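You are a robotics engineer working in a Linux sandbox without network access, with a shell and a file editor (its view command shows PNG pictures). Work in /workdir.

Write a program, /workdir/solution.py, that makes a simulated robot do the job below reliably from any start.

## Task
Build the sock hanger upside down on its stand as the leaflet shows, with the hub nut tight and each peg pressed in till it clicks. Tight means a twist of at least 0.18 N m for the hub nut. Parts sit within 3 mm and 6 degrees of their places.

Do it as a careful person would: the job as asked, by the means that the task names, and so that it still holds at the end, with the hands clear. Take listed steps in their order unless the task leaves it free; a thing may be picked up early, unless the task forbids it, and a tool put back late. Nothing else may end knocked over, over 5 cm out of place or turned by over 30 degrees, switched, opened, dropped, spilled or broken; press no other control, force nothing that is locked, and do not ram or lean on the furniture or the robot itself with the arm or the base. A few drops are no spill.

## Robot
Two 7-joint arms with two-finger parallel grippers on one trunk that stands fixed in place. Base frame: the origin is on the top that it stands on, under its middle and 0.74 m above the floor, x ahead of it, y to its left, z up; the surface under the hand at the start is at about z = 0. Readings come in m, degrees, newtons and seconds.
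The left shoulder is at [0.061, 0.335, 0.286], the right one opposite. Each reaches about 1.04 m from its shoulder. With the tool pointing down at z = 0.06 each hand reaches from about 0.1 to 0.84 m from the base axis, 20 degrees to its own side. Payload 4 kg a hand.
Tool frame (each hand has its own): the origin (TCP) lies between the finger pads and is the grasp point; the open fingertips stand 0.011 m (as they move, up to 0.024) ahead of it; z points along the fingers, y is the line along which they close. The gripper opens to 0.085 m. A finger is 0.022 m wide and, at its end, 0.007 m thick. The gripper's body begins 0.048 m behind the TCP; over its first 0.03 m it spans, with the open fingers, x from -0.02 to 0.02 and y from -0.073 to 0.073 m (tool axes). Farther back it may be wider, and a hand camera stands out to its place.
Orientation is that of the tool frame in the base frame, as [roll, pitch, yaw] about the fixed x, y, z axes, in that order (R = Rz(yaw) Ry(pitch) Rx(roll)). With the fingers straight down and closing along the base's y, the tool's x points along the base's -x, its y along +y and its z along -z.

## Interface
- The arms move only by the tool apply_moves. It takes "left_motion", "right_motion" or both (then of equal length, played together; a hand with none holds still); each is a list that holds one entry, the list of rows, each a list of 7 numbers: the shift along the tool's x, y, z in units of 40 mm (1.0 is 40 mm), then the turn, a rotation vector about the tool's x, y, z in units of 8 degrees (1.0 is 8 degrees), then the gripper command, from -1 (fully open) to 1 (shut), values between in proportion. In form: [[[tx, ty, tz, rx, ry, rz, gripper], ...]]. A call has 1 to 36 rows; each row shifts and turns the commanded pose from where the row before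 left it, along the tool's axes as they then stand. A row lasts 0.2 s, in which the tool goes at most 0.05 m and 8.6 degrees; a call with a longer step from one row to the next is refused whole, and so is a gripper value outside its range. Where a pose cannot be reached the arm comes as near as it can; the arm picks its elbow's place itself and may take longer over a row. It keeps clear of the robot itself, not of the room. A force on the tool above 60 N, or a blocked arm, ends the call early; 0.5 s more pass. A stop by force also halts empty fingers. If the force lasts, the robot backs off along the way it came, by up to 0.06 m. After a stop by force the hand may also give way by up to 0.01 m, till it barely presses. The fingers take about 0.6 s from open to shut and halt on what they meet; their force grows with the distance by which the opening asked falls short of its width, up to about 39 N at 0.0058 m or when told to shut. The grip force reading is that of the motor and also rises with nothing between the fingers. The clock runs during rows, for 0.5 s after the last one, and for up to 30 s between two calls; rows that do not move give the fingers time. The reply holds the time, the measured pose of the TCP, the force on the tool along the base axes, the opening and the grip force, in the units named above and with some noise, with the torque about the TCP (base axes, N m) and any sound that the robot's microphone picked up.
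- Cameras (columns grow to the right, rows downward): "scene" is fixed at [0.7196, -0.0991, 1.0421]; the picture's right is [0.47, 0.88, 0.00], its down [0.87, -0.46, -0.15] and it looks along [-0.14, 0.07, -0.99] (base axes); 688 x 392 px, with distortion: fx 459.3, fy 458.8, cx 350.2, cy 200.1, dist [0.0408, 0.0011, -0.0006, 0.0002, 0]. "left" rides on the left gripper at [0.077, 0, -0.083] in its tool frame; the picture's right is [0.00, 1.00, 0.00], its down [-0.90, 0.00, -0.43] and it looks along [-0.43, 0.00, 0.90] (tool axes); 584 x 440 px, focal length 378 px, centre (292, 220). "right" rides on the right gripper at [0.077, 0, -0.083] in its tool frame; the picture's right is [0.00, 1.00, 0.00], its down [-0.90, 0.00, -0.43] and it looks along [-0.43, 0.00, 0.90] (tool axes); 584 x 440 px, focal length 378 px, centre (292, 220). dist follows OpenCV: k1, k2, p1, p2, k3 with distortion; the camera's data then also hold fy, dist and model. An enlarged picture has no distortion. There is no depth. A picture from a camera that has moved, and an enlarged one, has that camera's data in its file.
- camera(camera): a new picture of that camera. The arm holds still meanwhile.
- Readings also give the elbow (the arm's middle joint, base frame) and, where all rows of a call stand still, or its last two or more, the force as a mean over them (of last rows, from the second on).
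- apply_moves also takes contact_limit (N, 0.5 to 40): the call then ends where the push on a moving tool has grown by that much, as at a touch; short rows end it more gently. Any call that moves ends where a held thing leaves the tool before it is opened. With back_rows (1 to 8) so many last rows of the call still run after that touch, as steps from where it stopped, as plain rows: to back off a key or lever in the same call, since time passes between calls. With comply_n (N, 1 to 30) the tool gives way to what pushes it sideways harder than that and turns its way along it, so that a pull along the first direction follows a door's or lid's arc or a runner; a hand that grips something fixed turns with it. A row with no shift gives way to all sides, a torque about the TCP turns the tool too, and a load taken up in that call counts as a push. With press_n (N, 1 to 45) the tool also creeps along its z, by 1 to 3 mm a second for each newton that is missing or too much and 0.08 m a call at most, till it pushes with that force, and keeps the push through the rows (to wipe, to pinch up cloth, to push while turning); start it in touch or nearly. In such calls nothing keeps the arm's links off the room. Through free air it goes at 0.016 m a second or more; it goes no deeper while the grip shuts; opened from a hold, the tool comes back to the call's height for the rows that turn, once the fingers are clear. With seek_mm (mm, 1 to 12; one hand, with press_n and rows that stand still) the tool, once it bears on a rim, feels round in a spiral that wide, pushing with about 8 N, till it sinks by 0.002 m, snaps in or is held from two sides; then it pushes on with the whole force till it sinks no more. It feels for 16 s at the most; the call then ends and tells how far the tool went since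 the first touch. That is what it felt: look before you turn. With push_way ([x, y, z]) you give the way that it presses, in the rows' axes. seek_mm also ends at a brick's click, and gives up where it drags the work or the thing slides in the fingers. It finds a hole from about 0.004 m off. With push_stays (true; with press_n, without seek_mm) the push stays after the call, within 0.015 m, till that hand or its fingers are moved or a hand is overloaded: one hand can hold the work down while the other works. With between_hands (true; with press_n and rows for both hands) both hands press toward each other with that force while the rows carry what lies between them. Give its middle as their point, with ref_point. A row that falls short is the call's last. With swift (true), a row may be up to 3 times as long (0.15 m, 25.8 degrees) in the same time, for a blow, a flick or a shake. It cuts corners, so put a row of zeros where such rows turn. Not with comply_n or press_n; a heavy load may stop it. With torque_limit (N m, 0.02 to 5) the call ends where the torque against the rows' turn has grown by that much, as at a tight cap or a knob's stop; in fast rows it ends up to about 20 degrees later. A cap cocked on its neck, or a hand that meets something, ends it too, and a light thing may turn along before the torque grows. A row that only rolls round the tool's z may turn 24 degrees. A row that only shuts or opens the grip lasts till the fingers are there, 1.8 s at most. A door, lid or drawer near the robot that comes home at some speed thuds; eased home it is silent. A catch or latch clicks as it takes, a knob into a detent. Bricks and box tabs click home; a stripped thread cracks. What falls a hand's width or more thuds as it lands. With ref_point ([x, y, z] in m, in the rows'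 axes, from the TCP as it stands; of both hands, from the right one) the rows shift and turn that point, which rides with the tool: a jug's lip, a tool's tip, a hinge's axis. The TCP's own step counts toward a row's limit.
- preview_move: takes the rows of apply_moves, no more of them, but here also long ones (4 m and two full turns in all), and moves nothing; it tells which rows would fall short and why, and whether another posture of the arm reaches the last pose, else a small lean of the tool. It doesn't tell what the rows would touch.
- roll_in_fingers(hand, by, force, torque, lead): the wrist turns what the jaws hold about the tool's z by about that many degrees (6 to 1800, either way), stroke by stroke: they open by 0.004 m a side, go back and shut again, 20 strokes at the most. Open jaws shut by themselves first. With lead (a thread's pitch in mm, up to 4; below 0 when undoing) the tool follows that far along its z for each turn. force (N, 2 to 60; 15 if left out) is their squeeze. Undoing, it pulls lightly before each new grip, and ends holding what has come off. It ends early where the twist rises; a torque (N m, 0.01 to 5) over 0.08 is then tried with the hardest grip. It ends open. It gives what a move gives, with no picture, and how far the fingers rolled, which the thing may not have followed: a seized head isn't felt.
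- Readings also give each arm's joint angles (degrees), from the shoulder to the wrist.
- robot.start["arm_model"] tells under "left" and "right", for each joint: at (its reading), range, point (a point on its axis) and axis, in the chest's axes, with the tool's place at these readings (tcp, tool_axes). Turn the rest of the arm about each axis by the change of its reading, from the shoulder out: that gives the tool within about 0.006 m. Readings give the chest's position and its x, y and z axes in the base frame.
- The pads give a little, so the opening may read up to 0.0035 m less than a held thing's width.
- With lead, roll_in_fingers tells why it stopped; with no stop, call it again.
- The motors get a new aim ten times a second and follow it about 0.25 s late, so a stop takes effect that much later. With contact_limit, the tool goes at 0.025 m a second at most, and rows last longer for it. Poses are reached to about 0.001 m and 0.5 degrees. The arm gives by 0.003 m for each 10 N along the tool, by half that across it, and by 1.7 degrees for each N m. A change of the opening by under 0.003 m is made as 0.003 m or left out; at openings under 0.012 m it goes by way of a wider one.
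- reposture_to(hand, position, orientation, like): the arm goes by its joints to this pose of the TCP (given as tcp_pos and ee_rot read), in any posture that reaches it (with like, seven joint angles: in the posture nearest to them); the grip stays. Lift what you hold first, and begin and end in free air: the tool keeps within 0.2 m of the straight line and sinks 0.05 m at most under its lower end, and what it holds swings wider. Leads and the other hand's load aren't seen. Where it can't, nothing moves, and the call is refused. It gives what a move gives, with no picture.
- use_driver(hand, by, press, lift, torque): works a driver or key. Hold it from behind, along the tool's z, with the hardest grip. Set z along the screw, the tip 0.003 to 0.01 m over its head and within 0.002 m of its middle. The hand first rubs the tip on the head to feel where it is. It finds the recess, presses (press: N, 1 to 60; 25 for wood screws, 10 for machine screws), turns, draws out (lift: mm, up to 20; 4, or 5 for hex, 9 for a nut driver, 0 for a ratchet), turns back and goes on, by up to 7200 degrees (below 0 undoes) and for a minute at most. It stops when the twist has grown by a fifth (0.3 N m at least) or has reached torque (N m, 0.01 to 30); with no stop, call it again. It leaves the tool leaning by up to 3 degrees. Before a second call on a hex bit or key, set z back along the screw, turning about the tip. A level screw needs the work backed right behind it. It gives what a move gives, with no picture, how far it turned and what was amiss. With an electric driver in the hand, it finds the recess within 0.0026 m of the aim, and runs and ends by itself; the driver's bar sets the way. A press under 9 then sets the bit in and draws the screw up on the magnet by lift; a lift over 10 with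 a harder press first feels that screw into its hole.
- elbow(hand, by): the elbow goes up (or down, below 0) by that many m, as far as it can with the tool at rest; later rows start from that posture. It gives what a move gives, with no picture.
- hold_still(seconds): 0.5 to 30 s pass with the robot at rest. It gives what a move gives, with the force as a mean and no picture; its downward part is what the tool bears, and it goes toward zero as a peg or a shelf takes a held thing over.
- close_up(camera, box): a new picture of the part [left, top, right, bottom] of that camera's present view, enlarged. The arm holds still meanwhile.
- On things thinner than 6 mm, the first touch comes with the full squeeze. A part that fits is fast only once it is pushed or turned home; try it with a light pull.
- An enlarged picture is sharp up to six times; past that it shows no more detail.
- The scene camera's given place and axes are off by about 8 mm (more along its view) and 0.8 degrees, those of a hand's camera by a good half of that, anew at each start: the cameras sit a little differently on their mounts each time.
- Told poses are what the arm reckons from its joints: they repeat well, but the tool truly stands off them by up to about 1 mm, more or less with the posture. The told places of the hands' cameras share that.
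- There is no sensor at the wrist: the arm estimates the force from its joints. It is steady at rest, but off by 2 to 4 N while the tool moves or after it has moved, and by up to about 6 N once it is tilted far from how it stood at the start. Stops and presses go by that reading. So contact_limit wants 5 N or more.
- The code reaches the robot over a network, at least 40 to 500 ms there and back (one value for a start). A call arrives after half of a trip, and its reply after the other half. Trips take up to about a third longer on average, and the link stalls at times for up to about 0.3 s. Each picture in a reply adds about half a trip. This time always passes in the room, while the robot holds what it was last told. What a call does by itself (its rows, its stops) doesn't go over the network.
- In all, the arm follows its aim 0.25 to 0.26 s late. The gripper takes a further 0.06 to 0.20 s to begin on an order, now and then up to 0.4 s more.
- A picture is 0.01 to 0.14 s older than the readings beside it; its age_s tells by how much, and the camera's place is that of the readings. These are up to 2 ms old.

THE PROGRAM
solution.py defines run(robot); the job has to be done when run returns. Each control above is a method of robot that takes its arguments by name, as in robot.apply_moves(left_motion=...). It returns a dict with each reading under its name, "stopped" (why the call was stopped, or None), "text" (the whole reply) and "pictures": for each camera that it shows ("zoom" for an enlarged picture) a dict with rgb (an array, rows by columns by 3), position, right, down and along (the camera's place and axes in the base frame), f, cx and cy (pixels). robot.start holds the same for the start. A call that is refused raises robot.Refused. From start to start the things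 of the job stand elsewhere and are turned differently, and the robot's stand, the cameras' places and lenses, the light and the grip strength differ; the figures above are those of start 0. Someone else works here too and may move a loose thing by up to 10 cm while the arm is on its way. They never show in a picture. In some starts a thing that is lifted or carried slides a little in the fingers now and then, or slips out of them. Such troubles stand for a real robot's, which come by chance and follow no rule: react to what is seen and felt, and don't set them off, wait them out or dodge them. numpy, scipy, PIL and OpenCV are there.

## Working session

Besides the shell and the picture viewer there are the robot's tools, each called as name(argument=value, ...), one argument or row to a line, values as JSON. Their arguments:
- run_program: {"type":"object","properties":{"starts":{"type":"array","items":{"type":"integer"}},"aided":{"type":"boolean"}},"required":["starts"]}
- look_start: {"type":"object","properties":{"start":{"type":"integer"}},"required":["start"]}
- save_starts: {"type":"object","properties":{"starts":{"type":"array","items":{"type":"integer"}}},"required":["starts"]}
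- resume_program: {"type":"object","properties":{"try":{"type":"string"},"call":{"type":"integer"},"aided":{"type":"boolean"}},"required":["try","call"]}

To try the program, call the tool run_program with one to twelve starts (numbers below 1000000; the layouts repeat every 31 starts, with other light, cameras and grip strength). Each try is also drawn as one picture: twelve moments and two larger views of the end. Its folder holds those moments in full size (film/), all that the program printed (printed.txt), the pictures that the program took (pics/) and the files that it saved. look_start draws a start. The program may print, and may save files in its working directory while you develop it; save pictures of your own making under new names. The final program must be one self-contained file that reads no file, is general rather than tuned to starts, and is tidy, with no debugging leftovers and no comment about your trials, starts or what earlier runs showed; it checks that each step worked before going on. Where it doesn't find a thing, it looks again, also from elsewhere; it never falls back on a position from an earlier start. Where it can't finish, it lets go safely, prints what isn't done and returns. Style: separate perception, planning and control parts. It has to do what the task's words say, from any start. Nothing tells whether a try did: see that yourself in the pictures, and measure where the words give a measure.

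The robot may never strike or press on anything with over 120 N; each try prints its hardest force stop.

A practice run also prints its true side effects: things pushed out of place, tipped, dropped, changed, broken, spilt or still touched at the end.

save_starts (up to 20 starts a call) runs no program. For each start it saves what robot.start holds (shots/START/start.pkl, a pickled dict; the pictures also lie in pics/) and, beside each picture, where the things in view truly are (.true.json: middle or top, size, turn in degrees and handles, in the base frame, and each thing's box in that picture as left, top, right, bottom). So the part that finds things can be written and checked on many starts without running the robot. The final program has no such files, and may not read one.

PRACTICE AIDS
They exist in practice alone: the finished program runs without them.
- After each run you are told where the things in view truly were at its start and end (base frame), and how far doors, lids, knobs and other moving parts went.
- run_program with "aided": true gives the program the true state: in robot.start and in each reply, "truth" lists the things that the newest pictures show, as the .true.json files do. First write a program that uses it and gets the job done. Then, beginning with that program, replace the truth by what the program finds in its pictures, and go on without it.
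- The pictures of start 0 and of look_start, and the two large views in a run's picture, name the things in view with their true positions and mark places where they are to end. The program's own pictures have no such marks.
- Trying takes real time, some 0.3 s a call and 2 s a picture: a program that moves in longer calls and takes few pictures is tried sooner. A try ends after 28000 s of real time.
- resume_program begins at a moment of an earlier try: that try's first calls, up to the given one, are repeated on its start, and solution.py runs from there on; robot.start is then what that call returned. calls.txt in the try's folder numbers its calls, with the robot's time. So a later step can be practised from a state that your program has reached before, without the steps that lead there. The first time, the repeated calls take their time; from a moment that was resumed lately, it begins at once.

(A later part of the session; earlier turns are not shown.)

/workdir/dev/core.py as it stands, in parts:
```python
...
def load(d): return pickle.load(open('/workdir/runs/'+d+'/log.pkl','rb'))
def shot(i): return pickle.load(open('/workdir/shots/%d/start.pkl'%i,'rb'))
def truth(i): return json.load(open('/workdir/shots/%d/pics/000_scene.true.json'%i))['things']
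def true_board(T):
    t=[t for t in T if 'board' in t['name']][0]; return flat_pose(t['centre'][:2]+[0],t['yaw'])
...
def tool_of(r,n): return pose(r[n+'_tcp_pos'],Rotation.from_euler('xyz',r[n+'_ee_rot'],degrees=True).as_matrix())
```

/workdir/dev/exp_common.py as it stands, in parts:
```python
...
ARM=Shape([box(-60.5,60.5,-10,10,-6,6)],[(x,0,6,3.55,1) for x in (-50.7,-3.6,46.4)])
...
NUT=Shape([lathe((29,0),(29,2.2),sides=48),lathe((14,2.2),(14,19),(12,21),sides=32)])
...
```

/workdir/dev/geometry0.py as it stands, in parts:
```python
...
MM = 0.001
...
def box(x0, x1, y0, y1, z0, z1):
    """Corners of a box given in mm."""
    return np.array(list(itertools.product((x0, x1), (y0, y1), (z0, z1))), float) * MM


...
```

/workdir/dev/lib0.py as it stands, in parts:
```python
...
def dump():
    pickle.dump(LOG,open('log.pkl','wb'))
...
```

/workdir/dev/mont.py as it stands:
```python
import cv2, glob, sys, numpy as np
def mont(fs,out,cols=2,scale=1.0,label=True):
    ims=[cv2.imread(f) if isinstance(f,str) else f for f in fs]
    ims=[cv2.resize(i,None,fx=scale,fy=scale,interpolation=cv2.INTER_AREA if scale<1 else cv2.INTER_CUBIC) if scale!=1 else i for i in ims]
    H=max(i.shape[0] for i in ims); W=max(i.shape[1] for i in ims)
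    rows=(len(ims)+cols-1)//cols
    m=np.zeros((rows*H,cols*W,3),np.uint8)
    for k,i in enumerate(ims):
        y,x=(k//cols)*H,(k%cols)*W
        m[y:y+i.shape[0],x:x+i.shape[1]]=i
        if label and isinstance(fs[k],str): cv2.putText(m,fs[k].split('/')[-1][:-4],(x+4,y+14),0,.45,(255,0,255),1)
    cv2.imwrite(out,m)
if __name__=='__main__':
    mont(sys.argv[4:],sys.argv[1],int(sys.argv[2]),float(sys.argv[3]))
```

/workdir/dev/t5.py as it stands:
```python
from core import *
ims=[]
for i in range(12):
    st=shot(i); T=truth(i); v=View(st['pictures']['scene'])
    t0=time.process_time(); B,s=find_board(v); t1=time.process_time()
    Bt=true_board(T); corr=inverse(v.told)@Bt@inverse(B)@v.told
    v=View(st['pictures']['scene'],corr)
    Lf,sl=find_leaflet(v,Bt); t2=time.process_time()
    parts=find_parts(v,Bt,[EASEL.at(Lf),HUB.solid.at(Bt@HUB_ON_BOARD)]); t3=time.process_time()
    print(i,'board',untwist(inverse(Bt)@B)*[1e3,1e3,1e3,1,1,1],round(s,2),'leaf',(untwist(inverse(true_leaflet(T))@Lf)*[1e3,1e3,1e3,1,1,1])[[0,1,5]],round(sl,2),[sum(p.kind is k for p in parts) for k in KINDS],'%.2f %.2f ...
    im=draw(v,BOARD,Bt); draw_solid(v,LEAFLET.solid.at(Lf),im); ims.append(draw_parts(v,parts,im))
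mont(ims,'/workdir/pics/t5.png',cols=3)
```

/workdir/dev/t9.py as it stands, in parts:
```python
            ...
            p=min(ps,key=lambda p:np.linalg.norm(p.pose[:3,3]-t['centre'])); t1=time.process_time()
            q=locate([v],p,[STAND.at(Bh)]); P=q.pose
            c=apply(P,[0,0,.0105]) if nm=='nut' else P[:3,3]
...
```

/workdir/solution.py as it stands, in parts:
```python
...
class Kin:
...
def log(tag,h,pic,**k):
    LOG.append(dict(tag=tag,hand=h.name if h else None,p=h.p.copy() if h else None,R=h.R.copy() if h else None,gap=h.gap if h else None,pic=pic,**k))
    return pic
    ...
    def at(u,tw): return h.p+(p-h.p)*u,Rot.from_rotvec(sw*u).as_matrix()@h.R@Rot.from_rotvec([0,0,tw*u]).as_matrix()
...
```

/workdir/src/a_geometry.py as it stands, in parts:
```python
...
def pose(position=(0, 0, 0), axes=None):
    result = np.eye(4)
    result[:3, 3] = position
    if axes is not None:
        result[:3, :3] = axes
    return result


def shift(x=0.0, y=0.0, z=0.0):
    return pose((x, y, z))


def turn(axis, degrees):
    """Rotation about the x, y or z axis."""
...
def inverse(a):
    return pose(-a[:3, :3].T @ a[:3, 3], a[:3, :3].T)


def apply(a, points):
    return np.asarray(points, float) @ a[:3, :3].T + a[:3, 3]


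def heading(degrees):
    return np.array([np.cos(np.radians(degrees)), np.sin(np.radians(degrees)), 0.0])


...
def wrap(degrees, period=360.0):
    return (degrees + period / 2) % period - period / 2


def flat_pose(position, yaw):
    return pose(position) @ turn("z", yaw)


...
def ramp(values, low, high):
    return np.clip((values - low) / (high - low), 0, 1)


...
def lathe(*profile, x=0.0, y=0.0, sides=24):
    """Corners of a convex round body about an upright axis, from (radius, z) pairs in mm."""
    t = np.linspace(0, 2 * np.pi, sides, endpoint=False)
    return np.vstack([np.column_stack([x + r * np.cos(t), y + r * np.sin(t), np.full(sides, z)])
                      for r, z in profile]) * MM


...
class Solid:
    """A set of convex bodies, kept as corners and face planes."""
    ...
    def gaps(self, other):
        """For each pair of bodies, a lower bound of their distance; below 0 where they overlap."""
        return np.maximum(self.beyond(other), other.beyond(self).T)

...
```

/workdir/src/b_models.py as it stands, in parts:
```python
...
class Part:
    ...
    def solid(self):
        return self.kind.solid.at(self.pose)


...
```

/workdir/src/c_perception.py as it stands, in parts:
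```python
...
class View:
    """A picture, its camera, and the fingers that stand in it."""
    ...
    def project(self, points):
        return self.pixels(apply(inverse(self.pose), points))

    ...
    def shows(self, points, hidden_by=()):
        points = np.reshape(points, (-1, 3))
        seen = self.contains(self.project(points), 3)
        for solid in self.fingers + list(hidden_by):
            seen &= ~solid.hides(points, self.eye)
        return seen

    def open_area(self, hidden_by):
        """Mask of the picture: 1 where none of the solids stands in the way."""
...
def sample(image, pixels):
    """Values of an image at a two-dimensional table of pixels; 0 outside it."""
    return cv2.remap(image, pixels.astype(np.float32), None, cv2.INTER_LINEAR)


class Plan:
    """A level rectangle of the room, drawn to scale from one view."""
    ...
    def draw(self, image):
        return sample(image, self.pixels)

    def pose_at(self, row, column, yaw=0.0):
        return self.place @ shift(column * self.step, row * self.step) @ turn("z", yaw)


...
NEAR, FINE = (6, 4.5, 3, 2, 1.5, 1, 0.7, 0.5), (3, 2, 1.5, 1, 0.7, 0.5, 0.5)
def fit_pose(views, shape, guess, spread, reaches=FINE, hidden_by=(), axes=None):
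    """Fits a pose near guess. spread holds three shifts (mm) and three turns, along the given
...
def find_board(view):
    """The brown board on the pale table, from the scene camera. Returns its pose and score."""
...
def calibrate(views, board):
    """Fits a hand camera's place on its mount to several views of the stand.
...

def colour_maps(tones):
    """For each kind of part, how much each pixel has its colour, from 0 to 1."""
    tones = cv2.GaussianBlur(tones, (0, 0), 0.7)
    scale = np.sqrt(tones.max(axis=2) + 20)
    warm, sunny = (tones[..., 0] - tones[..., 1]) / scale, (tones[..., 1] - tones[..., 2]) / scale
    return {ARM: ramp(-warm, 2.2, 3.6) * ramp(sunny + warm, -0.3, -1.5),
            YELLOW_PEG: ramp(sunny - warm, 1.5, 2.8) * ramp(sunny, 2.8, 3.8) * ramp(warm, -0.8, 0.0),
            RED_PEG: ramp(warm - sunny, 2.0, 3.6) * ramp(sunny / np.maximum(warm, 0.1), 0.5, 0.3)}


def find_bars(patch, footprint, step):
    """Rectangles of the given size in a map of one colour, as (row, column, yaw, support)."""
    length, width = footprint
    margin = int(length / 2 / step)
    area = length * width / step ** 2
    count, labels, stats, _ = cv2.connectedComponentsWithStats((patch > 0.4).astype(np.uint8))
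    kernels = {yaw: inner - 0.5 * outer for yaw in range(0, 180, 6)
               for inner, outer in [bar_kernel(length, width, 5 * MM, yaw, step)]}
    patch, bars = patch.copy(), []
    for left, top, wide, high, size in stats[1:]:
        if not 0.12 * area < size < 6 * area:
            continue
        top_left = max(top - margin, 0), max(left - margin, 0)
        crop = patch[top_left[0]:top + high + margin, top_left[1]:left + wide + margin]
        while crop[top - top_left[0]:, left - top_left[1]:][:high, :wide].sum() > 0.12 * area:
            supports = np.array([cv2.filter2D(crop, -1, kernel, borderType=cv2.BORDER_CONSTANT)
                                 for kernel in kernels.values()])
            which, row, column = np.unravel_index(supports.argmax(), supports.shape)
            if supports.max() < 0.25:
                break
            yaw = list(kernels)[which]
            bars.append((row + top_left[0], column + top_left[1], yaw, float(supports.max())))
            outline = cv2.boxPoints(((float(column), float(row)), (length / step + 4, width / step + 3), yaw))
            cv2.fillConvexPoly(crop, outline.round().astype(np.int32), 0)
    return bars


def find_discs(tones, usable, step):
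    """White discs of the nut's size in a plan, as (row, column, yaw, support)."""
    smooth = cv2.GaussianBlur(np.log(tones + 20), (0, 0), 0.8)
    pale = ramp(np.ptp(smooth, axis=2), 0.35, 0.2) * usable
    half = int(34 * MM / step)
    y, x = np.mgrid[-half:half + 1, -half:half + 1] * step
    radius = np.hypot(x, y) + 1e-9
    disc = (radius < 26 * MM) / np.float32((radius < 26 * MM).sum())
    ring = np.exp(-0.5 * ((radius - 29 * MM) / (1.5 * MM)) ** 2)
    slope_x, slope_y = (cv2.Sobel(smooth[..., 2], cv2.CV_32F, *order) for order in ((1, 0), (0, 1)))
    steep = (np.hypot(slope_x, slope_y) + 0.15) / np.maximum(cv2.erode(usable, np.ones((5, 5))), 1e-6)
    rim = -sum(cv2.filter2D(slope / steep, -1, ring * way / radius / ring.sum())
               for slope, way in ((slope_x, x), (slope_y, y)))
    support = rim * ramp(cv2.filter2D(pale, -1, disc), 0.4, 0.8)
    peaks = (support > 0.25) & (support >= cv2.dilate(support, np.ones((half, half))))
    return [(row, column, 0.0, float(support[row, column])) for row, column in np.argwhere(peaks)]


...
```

View /workdir/pics/t5.png

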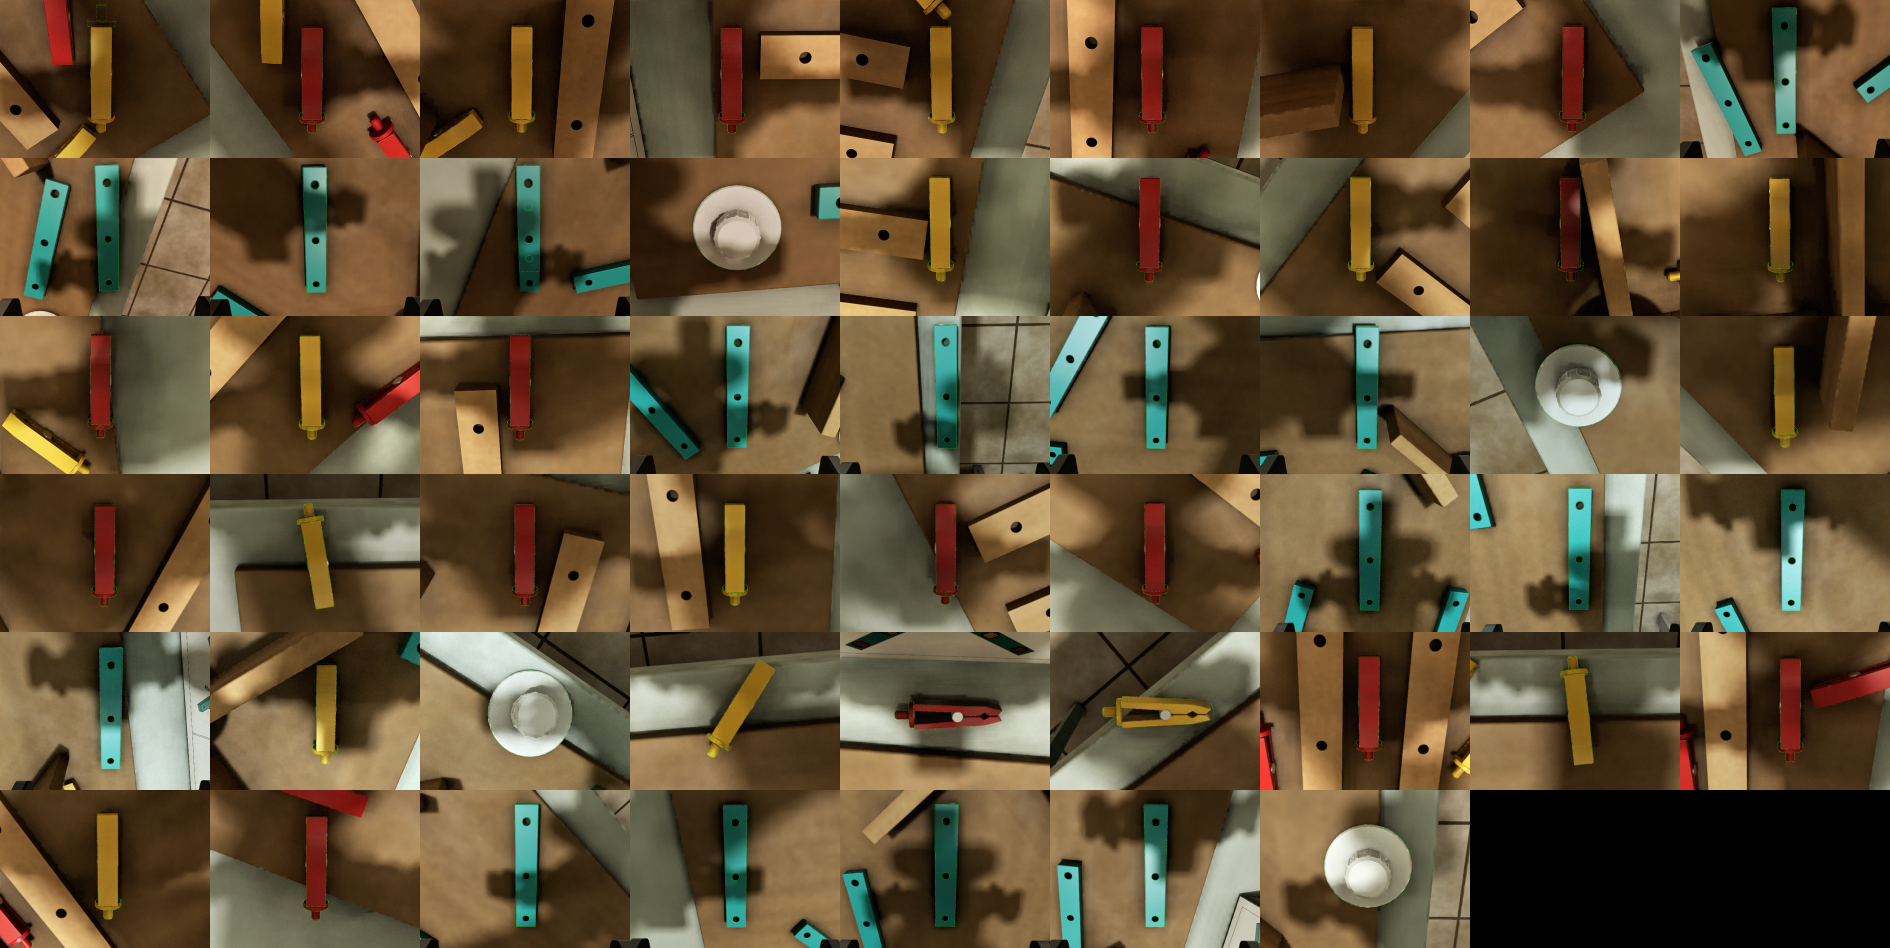

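```bash
cd /workdir/dev; cat > t10.py <<'E'
from core import *
data=[]
def true_pose(t):
    nm=t['name'].split()[-1]
    if nm=='arm' and t['tilt'] in(0,180): return flat_pose(t['centre'],t['yaw'])
    if nm=='peg' and t['tilt']==93: return flat_pose(t['centre'],t['yaw'])
def collect(v,T,tag,hid=()):
    B=true_board(T); t=cv2.GaussianBlur(v.tones,(0,0),.7); out={}
    sol=[]; 
    for th in T:
        nm=th['name'].split()[-1]
        if nm in('arm','peg','nut'):
            l={'arm':70,'peg':42,'nut':36}[nm]; w={'arm':18,'peg':16,'nut':36}[nm]
            if true_pose(th) is None: w=l
            sol.append(Solid([box(-l,l,-w,w,-10,12)]).at(flat_pose(th['centre'],th['yaw'])))
    def get(P,hb):
        P=P[v.shows(P,hb)]
        return sample(t,v.project(P)[None])[0] if len(P) else np.zeros((0,3))
    rng=np.random.default_rng(0); S=[STAND.at(B)]+list(hid)
    for th in T:
        P=true_pose(th)
        if P is None: continue
        nm=th['name'].split()[-1]
        c=get(apply(P,[(x,y,.006) for x in (np.r_[-40:-12:4,8:38:4]*MM if nm=='arm' else np.arange(-16,24,4)*MM) for y in ((-.004,.004) if nm=='arm' else (0,))]),S)
        if len(c)==0: continue
        if nm=='peg': m=np.median(c,0); nm='red' if m[1]<.48*m[0] else 'yellow'
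        out.setdefault(nm,[]).append(c)
    out['board']=[get(apply(B,np.c_[rng.uniform(-.33,.16,600),rng.uniform(-.15,.15,600),np.full(600,.0125)]),S+sol)]
    out['rail']=[get(apply(B,np.c_[rng.choice([.1853,.2503],100)+rng.uniform(-.008,.008,100),rng.uniform(-.1,.12,100),np.full(100,.024)]),S+sol)]
    W=np.vstack([apply(turn('z',45+90*k),[(x,y,z) for x in np.arange(.045,.125,.01) for y,z in((0,.0765),(.0065,.04),(-.0065,.04),(.0065,.02),(-.0065,.06))]) for k in range(4)])
    out['wall']=[get(apply(B,W),S+sol)]
    out['table']=[get(apply(B,np.c_[rng.choice([-1,1],100)*rng.uniform(.37,.45,100),rng.uniform(-.15,.15,100),np.full(100,.0005)]),S+sol)]
    data.append((tag,{k:np.vstack(c) for k,c in out.items()}))
for d,i in (('005_start3',3),('006_start0',0),('006_start4',4),('006_start8',8)):
    L=load(d); T=truth(i); Bt=true_board(T)
    for h in ('left','right'):
        vs=[View(e['pic'],opening=e['gap']) for e in L[1:] if e['tag']=='hub' and e['hand']==h]
        C,Bh,Hh,s=calibrate(vs,Bt)
        for e in L[1:]:
            if e['hand']==h: collect(View(e['pic'],C,e['gap']),T,'%d%s'%(i,h[0]))
for i in range(12):
    st=shot(i); T=truth(i); v=View(st['pictures']['scene']); B,s=find_board(v); Bt=true_board(T)
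    hid=[Solid([lathe((95,-400),(95,20))]).at(tool_of(st,n)) for n in('left','right')]
    collect(View(st['pictures']['scene'],inverse(v.told)@Bt@inverse(B)@v.told),T,'%ds'%i,hid)
    for n in('left','right'):
        v=View(st['pictures'][n],opening=.085); P,s=fit_pose([v],BOARD,Bt,(6,6,6,.7,.7,.7),(14,10,7,5,4,3,2))
        collect(View(st['pictures'][n],inverse(v.told)@Bt@inverse(P)@v.told,.085),T,'%d%s'%(i,n[0]),[hid[n=='left']])
pickle.dump(data,open('col.pkl','wb'))
E
python3 t10.py; cat > t11.py <<'E'
from core import *
data=pickle.load(open('col.pkl','rb'))
C={'arm':(255,255,0),'red':(0,0,255),'yellow':(0,255,255),'board':(40,80,130),'rail':(255,0,255),'wall':(200,100,200),'table':(0,200,0)}
ims=[np.zeros((600,600,3),np.uint8) for _ in range(3)]
tags=sorted(set(t for t,_ in data))
for k in ('board','table','rail','wall','arm','red','yellow'):
  for tag in tags:
    ds=[d for t,d in data if t==tag]
    def ch(c): l=np.log(c+6); return np.c_[l[:,0]-l[:,1],l[:,1]-l[:,2]]
    b=np.vstack([d['board'] for d in ds]); 
    if len(b)<10: continue
    ref=np.median(ch(b),0)
    if k=='board': print(tag,ref,np.median(b,0),end=' | ')
    cs=[d[k] for d in ds if k in d]
    if not cs: continue
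    c=np.vstack(cs); c=c[c.max(1)>25]; x=ch(c)
    for im,xy in ((ims[0],x),(ims[1],x-ref+[.35,.5])):
        for u in (xy*[170,-170]+[280,480]).astype(int): cv2.circle(im,tuple(map(int,u)),0,C[k],-1)
    for u in np.c_[c.max(1)*2.3,480-170*(x[:,1]-x[:,0])].astype(int): cv2.circle(ims[2],tuple(map(int,u)),0,C[k],-1)
for im in ims[:2]:
    for g in np.arange(-1.5,2.6,.5):
        cv2.putText(im,'%.1f'%g,(int(280+170*g)-10,595),0,.4,(255,255,255)); cv2.putText(im,'%.1f'%g,(0,int(480-170*g)+4),0,.4,(255,255,255))
mont(ims,'/workdir/pics/t5.png',cols=3)
E
python3 t11.py
```

```text
0l [0.273 0.466] [141.208 105.563  64.118] | 0r [0.207 0.417] [126.352 101.386  64.936] | 0s [0.288 0.445] [132.517  98.037  60.962] | 10l [0.246 0.441] [126.773  97.626  60.422] | 10r [0.225 0.432] [119.24   94.226  58.964] | 10s [0.237 0.423] [145.671 113.683  71.799] | 11l [0.299 0.512] [131.302  95.767  54.785] | 11r [0.332 0.521] [144.816 102.043  57.683] | 11s [0.334 0.51 ] [138.781  97.916  56.289] | 1l [0.294 0.501] [134.731  98.729  56.733] | 1r [0.293 0.513] [134.146  98.7    56.583] | 1s [0.277 0.47 ] [126.842  94.588  57.082] | 2l [0.232 0.404] [152.341 119.667  77.271] | 2r [0.219 0.411] [143.959 114.253  73.283] | 2s [0.27  0.432] [154.035 115.559  72.995] | 3l [0.322 0.468] [138.237  98.779  59.406] | 3r [0.346 0.48 ] [124.431  86.462  51.519] | 3s [0.317 0.468] [123.713  88.647  53.072] | 4l [0.25  0.434] [144.729 111.173  69.766] | 4r [0.182 0.377] [153.846 127.45   85.25 ] | 4s [0.217 0.382] [132.75  105.002  69.372] | 5l [0.311 0.497] [122.763  88.269  51.166] | 5r [0.288 0.471] [144.499 106.861  64.535] | 5s [0.296 0.477] [121.271  88.786  52.792] | 6l [0.255 0.424] [128.111  97.654  61.078] | 6r [0.228 0.404] [131.758 103.456  66.798] | 6s [0.293 0.438] [133.864  98.138  61.362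] | 7l [0.343 0.538] [126.374  87.727  48.326] | 7r [0.277 0.486] [129.45   97.012  57.304] | 7s [0.327 0.506] [113.416  80.381  45.748] | 8l [0.249 0.421] [140.097 107.642  68.847] | 8r [0.235 0.413] [142.346 111.831  72.293] | 8s [0.275 0.416] [148.527 111.379  71.445] | 9l [0.269 0.438] [138.139 104.112  64.905] | 9r [0.267 0.486] [143.6   108.188  63.844] | 9s [0.223 0.408] [133.927 105.228  67.919] | 
```

View /workdir/pics/t5.png

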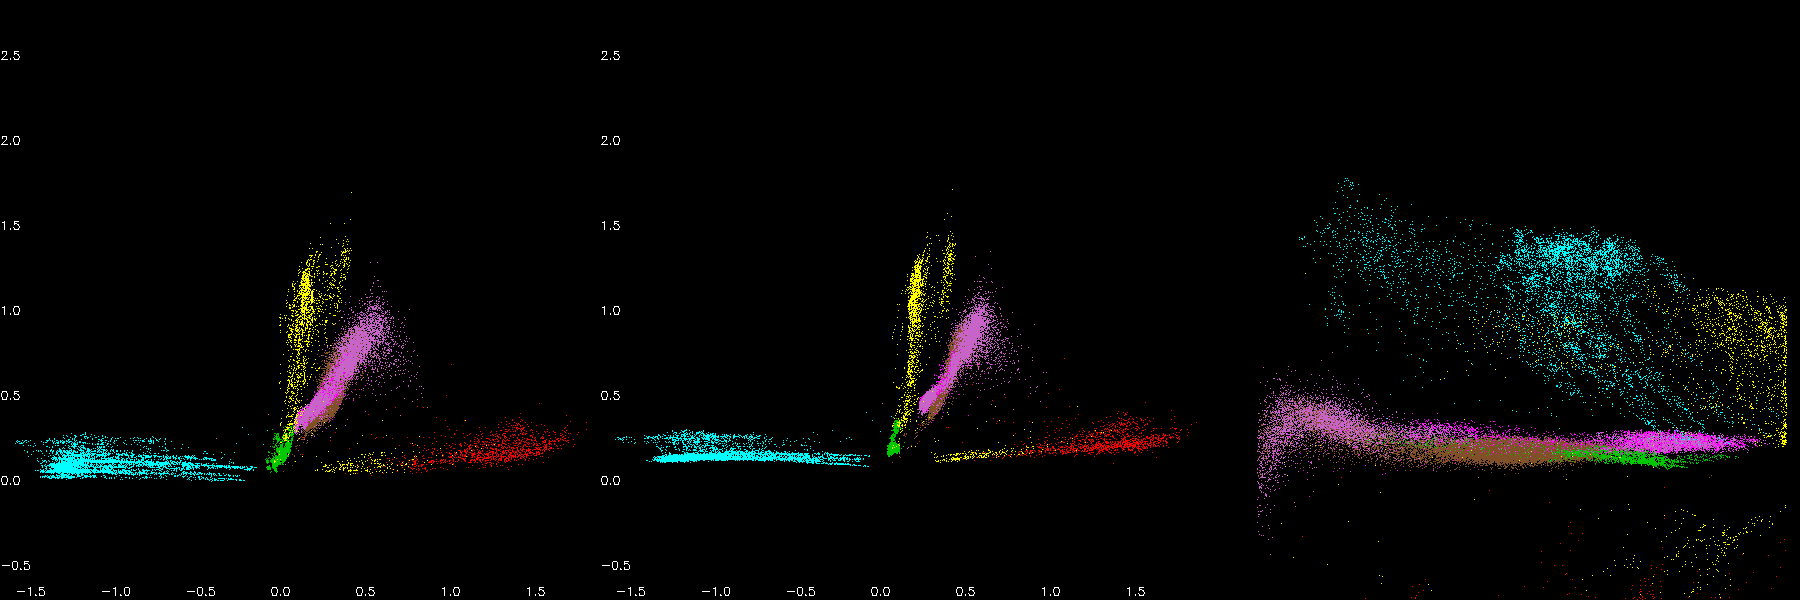

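```bash
cd /workdir; python3 - <<'E'
p='src/c_perception.py'; s=open(p).read()
old=s[s.index("def colour_maps"):s.index("def find_bars")]
new='''def colour_maps(tones, on_board):
    """For each kind of part, how much each pixel has its colour, from 0 to 1.

    The lit wood of the board serves to take out the colour cast of light and camera.
    """
    chroma, brightness = -np.diff(np.log(tones + 6), axis=2), tones.max(axis=2)
    wood = chroma[on_board & (brightness > 100)]
    if len(wood) > 500:
        chroma = chroma - np.median(wood, axis=0) + np.float32((0.35, 0.5))
    warm, sunny, lit = chroma[..., 0], chroma[..., 1], ramp(brightness, 22, 36)
    return {ARM: lit * ramp(warm, -0.04, -0.2) * ramp(sunny, 0.55, 0.4),
            NUT: ramp(brightness, 60, 100) * ramp(np.hypot(warm - 0.12, sunny - 0.17), 0.28, 0.18),
            YELLOW_PEG: lit * ramp(sunny - 1.9 * warm, 0.08, 0.22) * ramp(sunny, 0.36, 0.48) * ramp(warm, -0.1, 0),
            RED_PEG: lit * ramp(warm - sunny, 0.12, 0.35) * ramp(sunny, 0.6, 0.45)}


'''
s=s.replace(old,new)
old=s[s.index("def find_discs"):]
new='''def find_discs(patch, tones, usable, step):
    """White discs of the nut's size, lighter than what lies round them, as (row, column, yaw, support)."""
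    half = int(34 * MM / step)
    y, x = np.mgrid[-half:half + 1, -half:half + 1] * step
    radius = np.hypot(x, y) + 1e-9
    disc = (radius < 26 * MM) / np.float32((radius < 26 * MM).sum())
    light = cv2.GaussianBlur(np.log(tones[..., 2] + 20), (0, 0), 0.8)
    slope_x, slope_y = (cv2.Sobel(light, cv2.CV_32F, *order) for order in ((1, 0), (0, 1)))
    weight = cv2.erode(usable, np.ones((5, 5))) / (np.hypot(slope_x, slope_y) + 0.15)
    rims = []
    for yaw in range(0, 360, 45):
        arc = np.exp(-0.5 * ((radius - 29 * MM) / (1.5 * MM)) ** 2)
        arc *= np.abs(wrap(np.degrees(np.arctan2(y, x)) - yaw)) <= 22.5
        cos, sin = heading(yaw)[:2]
        rims.append(-cv2.filter2D((slope_x * cos + slope_y * sin) * weight, -1, arc / arc.sum()))
    support = np.sort(rims, axis=0)[1:5].mean(axis=0) * ramp(cv2.filter2D(patch, -1, disc), 0.4, 0.8)
    peaks = (support > 0.25) & (support >= cv2.dilate(support, np.ones((half, half))))
    return [(row, column, 0.0, float(support[row, column])) for row, column in np.argwhere(peaks)]


def find_parts(view, board, hidden_by, seated=(), level=19 * MM):
    """Rough places of the loose parts in a view: middles on the given level, x along their length."""
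    plan = Plan(view, board @ shift(z=level), 0.56, 0.36, 2 * MM)
    tones = plan.draw(cv2.GaussianBlur(view.tones, (0, 0), max(0.5, 0.6 * MM * view.focal[0] / view.eye[2])))
    usable = plan.draw(view.open_area(hidden_by))
    on_board = plan.draw(view.open_area([Solid([SLAB]).at(board)])) < 0.5
    parts = []
    for kind, colour in colour_maps(tones, on_board & (usable > 0.5)).items():
        patch = colour * usable * plan.draw(view.open_area([part.solid() for part in seated if part.kind is kind]))
        hits = find_discs(patch, tones, usable, plan.step) if kind is NUT else find_bars(patch, kind.footprint, plan.step)
        parts += [Part(kind, plan.pose_at(row, column, yaw), support) for row, column, yaw, support in hits]
    return parts


def locate(views, rough, ground, hidden_by=()):
    """Tries the ways in which a roughly placed part may lie, fits the best and sets it on the ground."""
    kind, eye = rough.kind, views[0].eye

    def lifted(place, rise):
        return pose((place[:3, 3] - eye) * rise / (place[2, 3] - eye[2])) @ place

    def hover(place):
        return float(ground.gaps(kind.solid.at(place)).min())

    fits = [fit_pose(views, kind.shape, place @ lie, (4, 4, 4, 8, 8, 6), NEAR, hidden_by, place)
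            for place in (rough.pose, lifted(rough.pose, -11 * MM)) for lie in kind.lies]
    best, _ = max(fits, key=lambda fit: fit[1] - 0.4 * ramp(abs(hover(fit[0])), 4 * MM, 12 * MM))
    best, score = fit_pose(views, kind.shape, best, (3, 3, 3, 6, 6, 6), FINE, hidden_by)
    return Part(kind, lifted(best, -hover(best)) if abs(hover(best)) < 6 * MM else best, score)
'''
s=s.replace(old,new)
open(p,'w').write(s)
E
cd dev; sed -i 's/q=locate(\[v\],p,\[STAND.at(Bh)\])/q=locate([v],p,GROUND.at(Bh),[STAND.at(Bh)])/' t9.py; python3 t9.py | awk '{print}' | cut -c1-120 | grep -v 'arm rough 0.[6-9]'; sed -i 's/draw_solid(v,LEAFLET.solid.at(Lf),im)/draw_solid(v,EASEL.at(Lf),im)/' t5.py; python3 t5.py | cut -c75-
```

```text
3 l peg rough 0.60 [-12.025   8.368] fit 0.62 [-11.9   8.6   3.9] yaw 179.8 tilt 95/93 roll 91 0.22 0.30
3 l peg rough 0.88 [ 2.99  -1.766] fit 0.93 [-0.9  0.5  0.7] yaw 0.1 tilt 87/93 roll 90 0.21 0.28
3 l peg rough 0.84 [-4.42   0.235] fit 0.90 [-1.   1.1  0.7] yaw -0.1 tilt 87/93 roll 89 0.22 0.29
3 l peg rough 0.91 [-0.508  4.457] fit 0.97 [-0.8  0.9  0.6] yaw 0.0 tilt 86/93 roll 89 0.18 0.28
3 l peg rough 0.89 [-0.786  3.526] fit 0.94 [-0.6  0.7  0.7] yaw 0.7 tilt 87/93 roll 90 0.19 0.29
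3 l peg rough 0.91 [-3.935  0.935] fit 0.93 [-0.9  1.1  0.6] yaw 0.3 tilt 87/93 roll 90 0.18 0.30
3 l peg rough 0.89 [-1.226  3.415] fit 0.86 [-0.7  1.8  1.1] yaw 0.3 tilt 85/93 roll 90 0.18 0.29
3 l peg rough 0.90 [-2.039 -0.469] fit 0.94 [-1.1  0.5  0.7] yaw -0.2 tilt 87/93 roll 90 0.19 0.30
3 r arm rough 0.49 [0.069 3.593] fit 1.00 [1.9 1.2 0.9] yaw 0.4 tilt 2/0 roll 89 0.25 0.20
3 r nut rough 0.88 [ 0.916 -0.159] fit 0.78 [1.7 0.2 0. ] yaw 0.0 tilt 0/0 roll 90 0.22 0.20
0 l peg rough 0.84 [ 1.929 -2.956] fit 0.90 [0.3 0.9 1.6] yaw 0.2 tilt 89/93 roll 90 0.18 0.31
0 l peg rough 0.88 [4.637 2.904] fit 0.85 [0.3 1.3 1.5] yaw 0.1 tilt 85/93 roll 92 0.17 0.28
0 l peg rough 0.85 [ 2.529 -1.197] fit 0.93 [-0.   0.7  1.1] yaw -0.1 tilt 88/93 roll 90 0.18 0.30
0 l peg rough 0.86 [-3.285  4.452] fit 0.83 [-0.5  1.1  1.1] yaw 0.5 tilt 88/93 roll 90 0.17 0.27
0 l peg rough 0.56 [1.541 3.079] fit 0.90 [-0.7  1.5  1. ] yaw 0.4 tilt 87/93 roll 91 0.17 0.29
0 l peg rough 0.87 [-2.108  1.   ] fit 0.92 [-0.2  1.4  0.9] yaw 0.0 tilt 87/93 roll 89 0.21 0.29
0 l peg rough 0.87 [-1.85  -0.777] fit 0.90 [-0.6  1.6  1.5] yaw 0.8 tilt 88/93 roll 89 0.20 0.29
0 l peg rough 0.88 [-3.699  0.079] fit 0.88 [-0.6  0.5  1.2] yaw 0.2 tilt 85/93 roll 89 0.18 0.28
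0 r nut rough 0.85 [-0.669  0.096] fit 0.78 [-0.2  0.4 -1.1] yaw 0.0 tilt 0/0 roll 90 0.16 0.18
4 l peg rough 0.88 [-1.451 -3.616] fit 0.85 [ 0.8 -0.9  1.4] yaw 0.6 tilt 89/93 roll 91 0.17 0.28
4 l peg rough 0.90 [-0.441 -1.598] fit 0.82 [ 0.9 -0.8  0.9] yaw 0.1 tilt 86/93 roll 90 0.17 0.28
4 l peg rough 0.82 [-3.416 -1.625] fit 0.88 [ 0.5 -1.3  0.8] yaw -169.8 tilt 106/72 roll 88 0.17 0.27
4 l peg rough 0.90 [-1.439 -0.579] fit 0.87 [ 0.7 -0.6  0.7] yaw 0.2 tilt 87/93 roll 89 0.16 0.27
4 l peg rough 0.88 [-3.418 -0.607] fit 0.85 [ 0.  -0.4  1.8] yaw 0.3 tilt 90/93 roll 89 0.16 0.26
4 l peg rough 0.87 [1.577 1.427] fit 0.86 [ 0.3 -0.1  1.3] yaw 0.1 tilt 88/93 roll 91 0.15 0.26
4 l peg rough 0.89 [ 1.588 -1.584] fit 0.80 [ 0.9 -0.8  0.8] yaw 0.2 tilt 86/93 roll 90 0.16 0.25
4 r peg rough 0.83 [-2.482 -0.965] fit 0.86 [-2.   0.4 -0.9] yaw 0.1 tilt 88/93 roll 91 0.16 0.25
4 r nut rough 0.57 [-3.26   0.734] fit 0.74 [-0.9  0.4 -0.9] yaw 0.0 tilt 21/20 roll 69 0.15 0.16
8 l peg rough 0.82 [ 5.042 -1.667] fit 0.83 [ 0.6 -0.9 -1.3] yaw -32.5 tilt 79/108 roll 79 0.17 0.24
8 l peg rough 0.61 [ 0.086 -2.818] fit 0.85 [ 2.1 -1.5  0.5] yaw -89.4 tilt 89/93 roll 5 0.15 0.28
8 l peg rough 0.65 [ 2.706 -2.625] fit 0.75 [ 1.9 -1.2  3. ] yaw -90.0 tilt 90/90 roll 1 0.15 0.29
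8 l peg rough 0.85 [ 5.89  -0.081] fit 0.90 [ 2.1 -1.1  1.3] yaw 0.3 tilt 88/93 roll 91 0.18 0.25
8 l peg rough 0.86 [-2.696 -0.709] fit 0.96 [ 1.2 -0.9  1.4] yaw -173.1 tilt 110/70 roll 88 0.16 0.26
8 l peg rough 0.87 [-2.317 -1.222] fit 0.88 [ 0.5 -0.6  1.1] yaw -0.3 tilt 88/93 roll 89 0.19 0.26
8 l peg rough 0.87 [ 5.134 -3.13 ] fit 0.87 [ 1.3 -1.1  0.7] yaw 0.6 tilt 87/93 roll 89 0.18 0.27
8 l peg rough 0.58 [-2.481  7.711] fit 0.44 [-2.5  8.   0.7] yaw 0.3 tilt 86/93 roll 89 0.19 0.27
8 r nut rough 0.84 [-0.004 -0.666] fit 0.78 [-0.2 -1.1 -1.4] yaw 0.0 tilt 0/0 roll 90 0.15 0.17
   1.306 -0.   ] 0.16 [4, 45, 4, 4] 0.20 0.54 0.39
5  1.42   0.   ] 0.17 [4, 20, 3, 4] 0.21 0.48 0.39
74 -0.   ] 0.18 [4, 38, 2, 4] 0.20 0.40 0.35
18 -0.   ] 0.12 [4, 23, 5, 4] 0.19 0.42 0.39
7 -0.621 -0.   ] 0.18 [4, 48, 4, 4] 0.18 0.48 0.40
7  1.898 -0.   ] 0.17 [4, 26, 7, 4] 0.19 0.41 0.45
 0.295 0.   ] 0.18 [4, 29, 3, 4] 0.18 0.39 0.36
1. ] 0.17 [4, 37, 9, 4] 0.18 0.42 0.44
26 -0.   ] 0.17 [4, 48, 3, 4] 0.18 0.43 0.38
 1.   ] 0.16 [4, 46, 6, 4] 0.19 0.51 0.37
487 -0.   ] 0.17 [4, 28, 4, 5] 0.19 0.42 0.37
1.5 0. ] 0.18 [4, 31, 8, 4] 0.20 0.43 0.46
```

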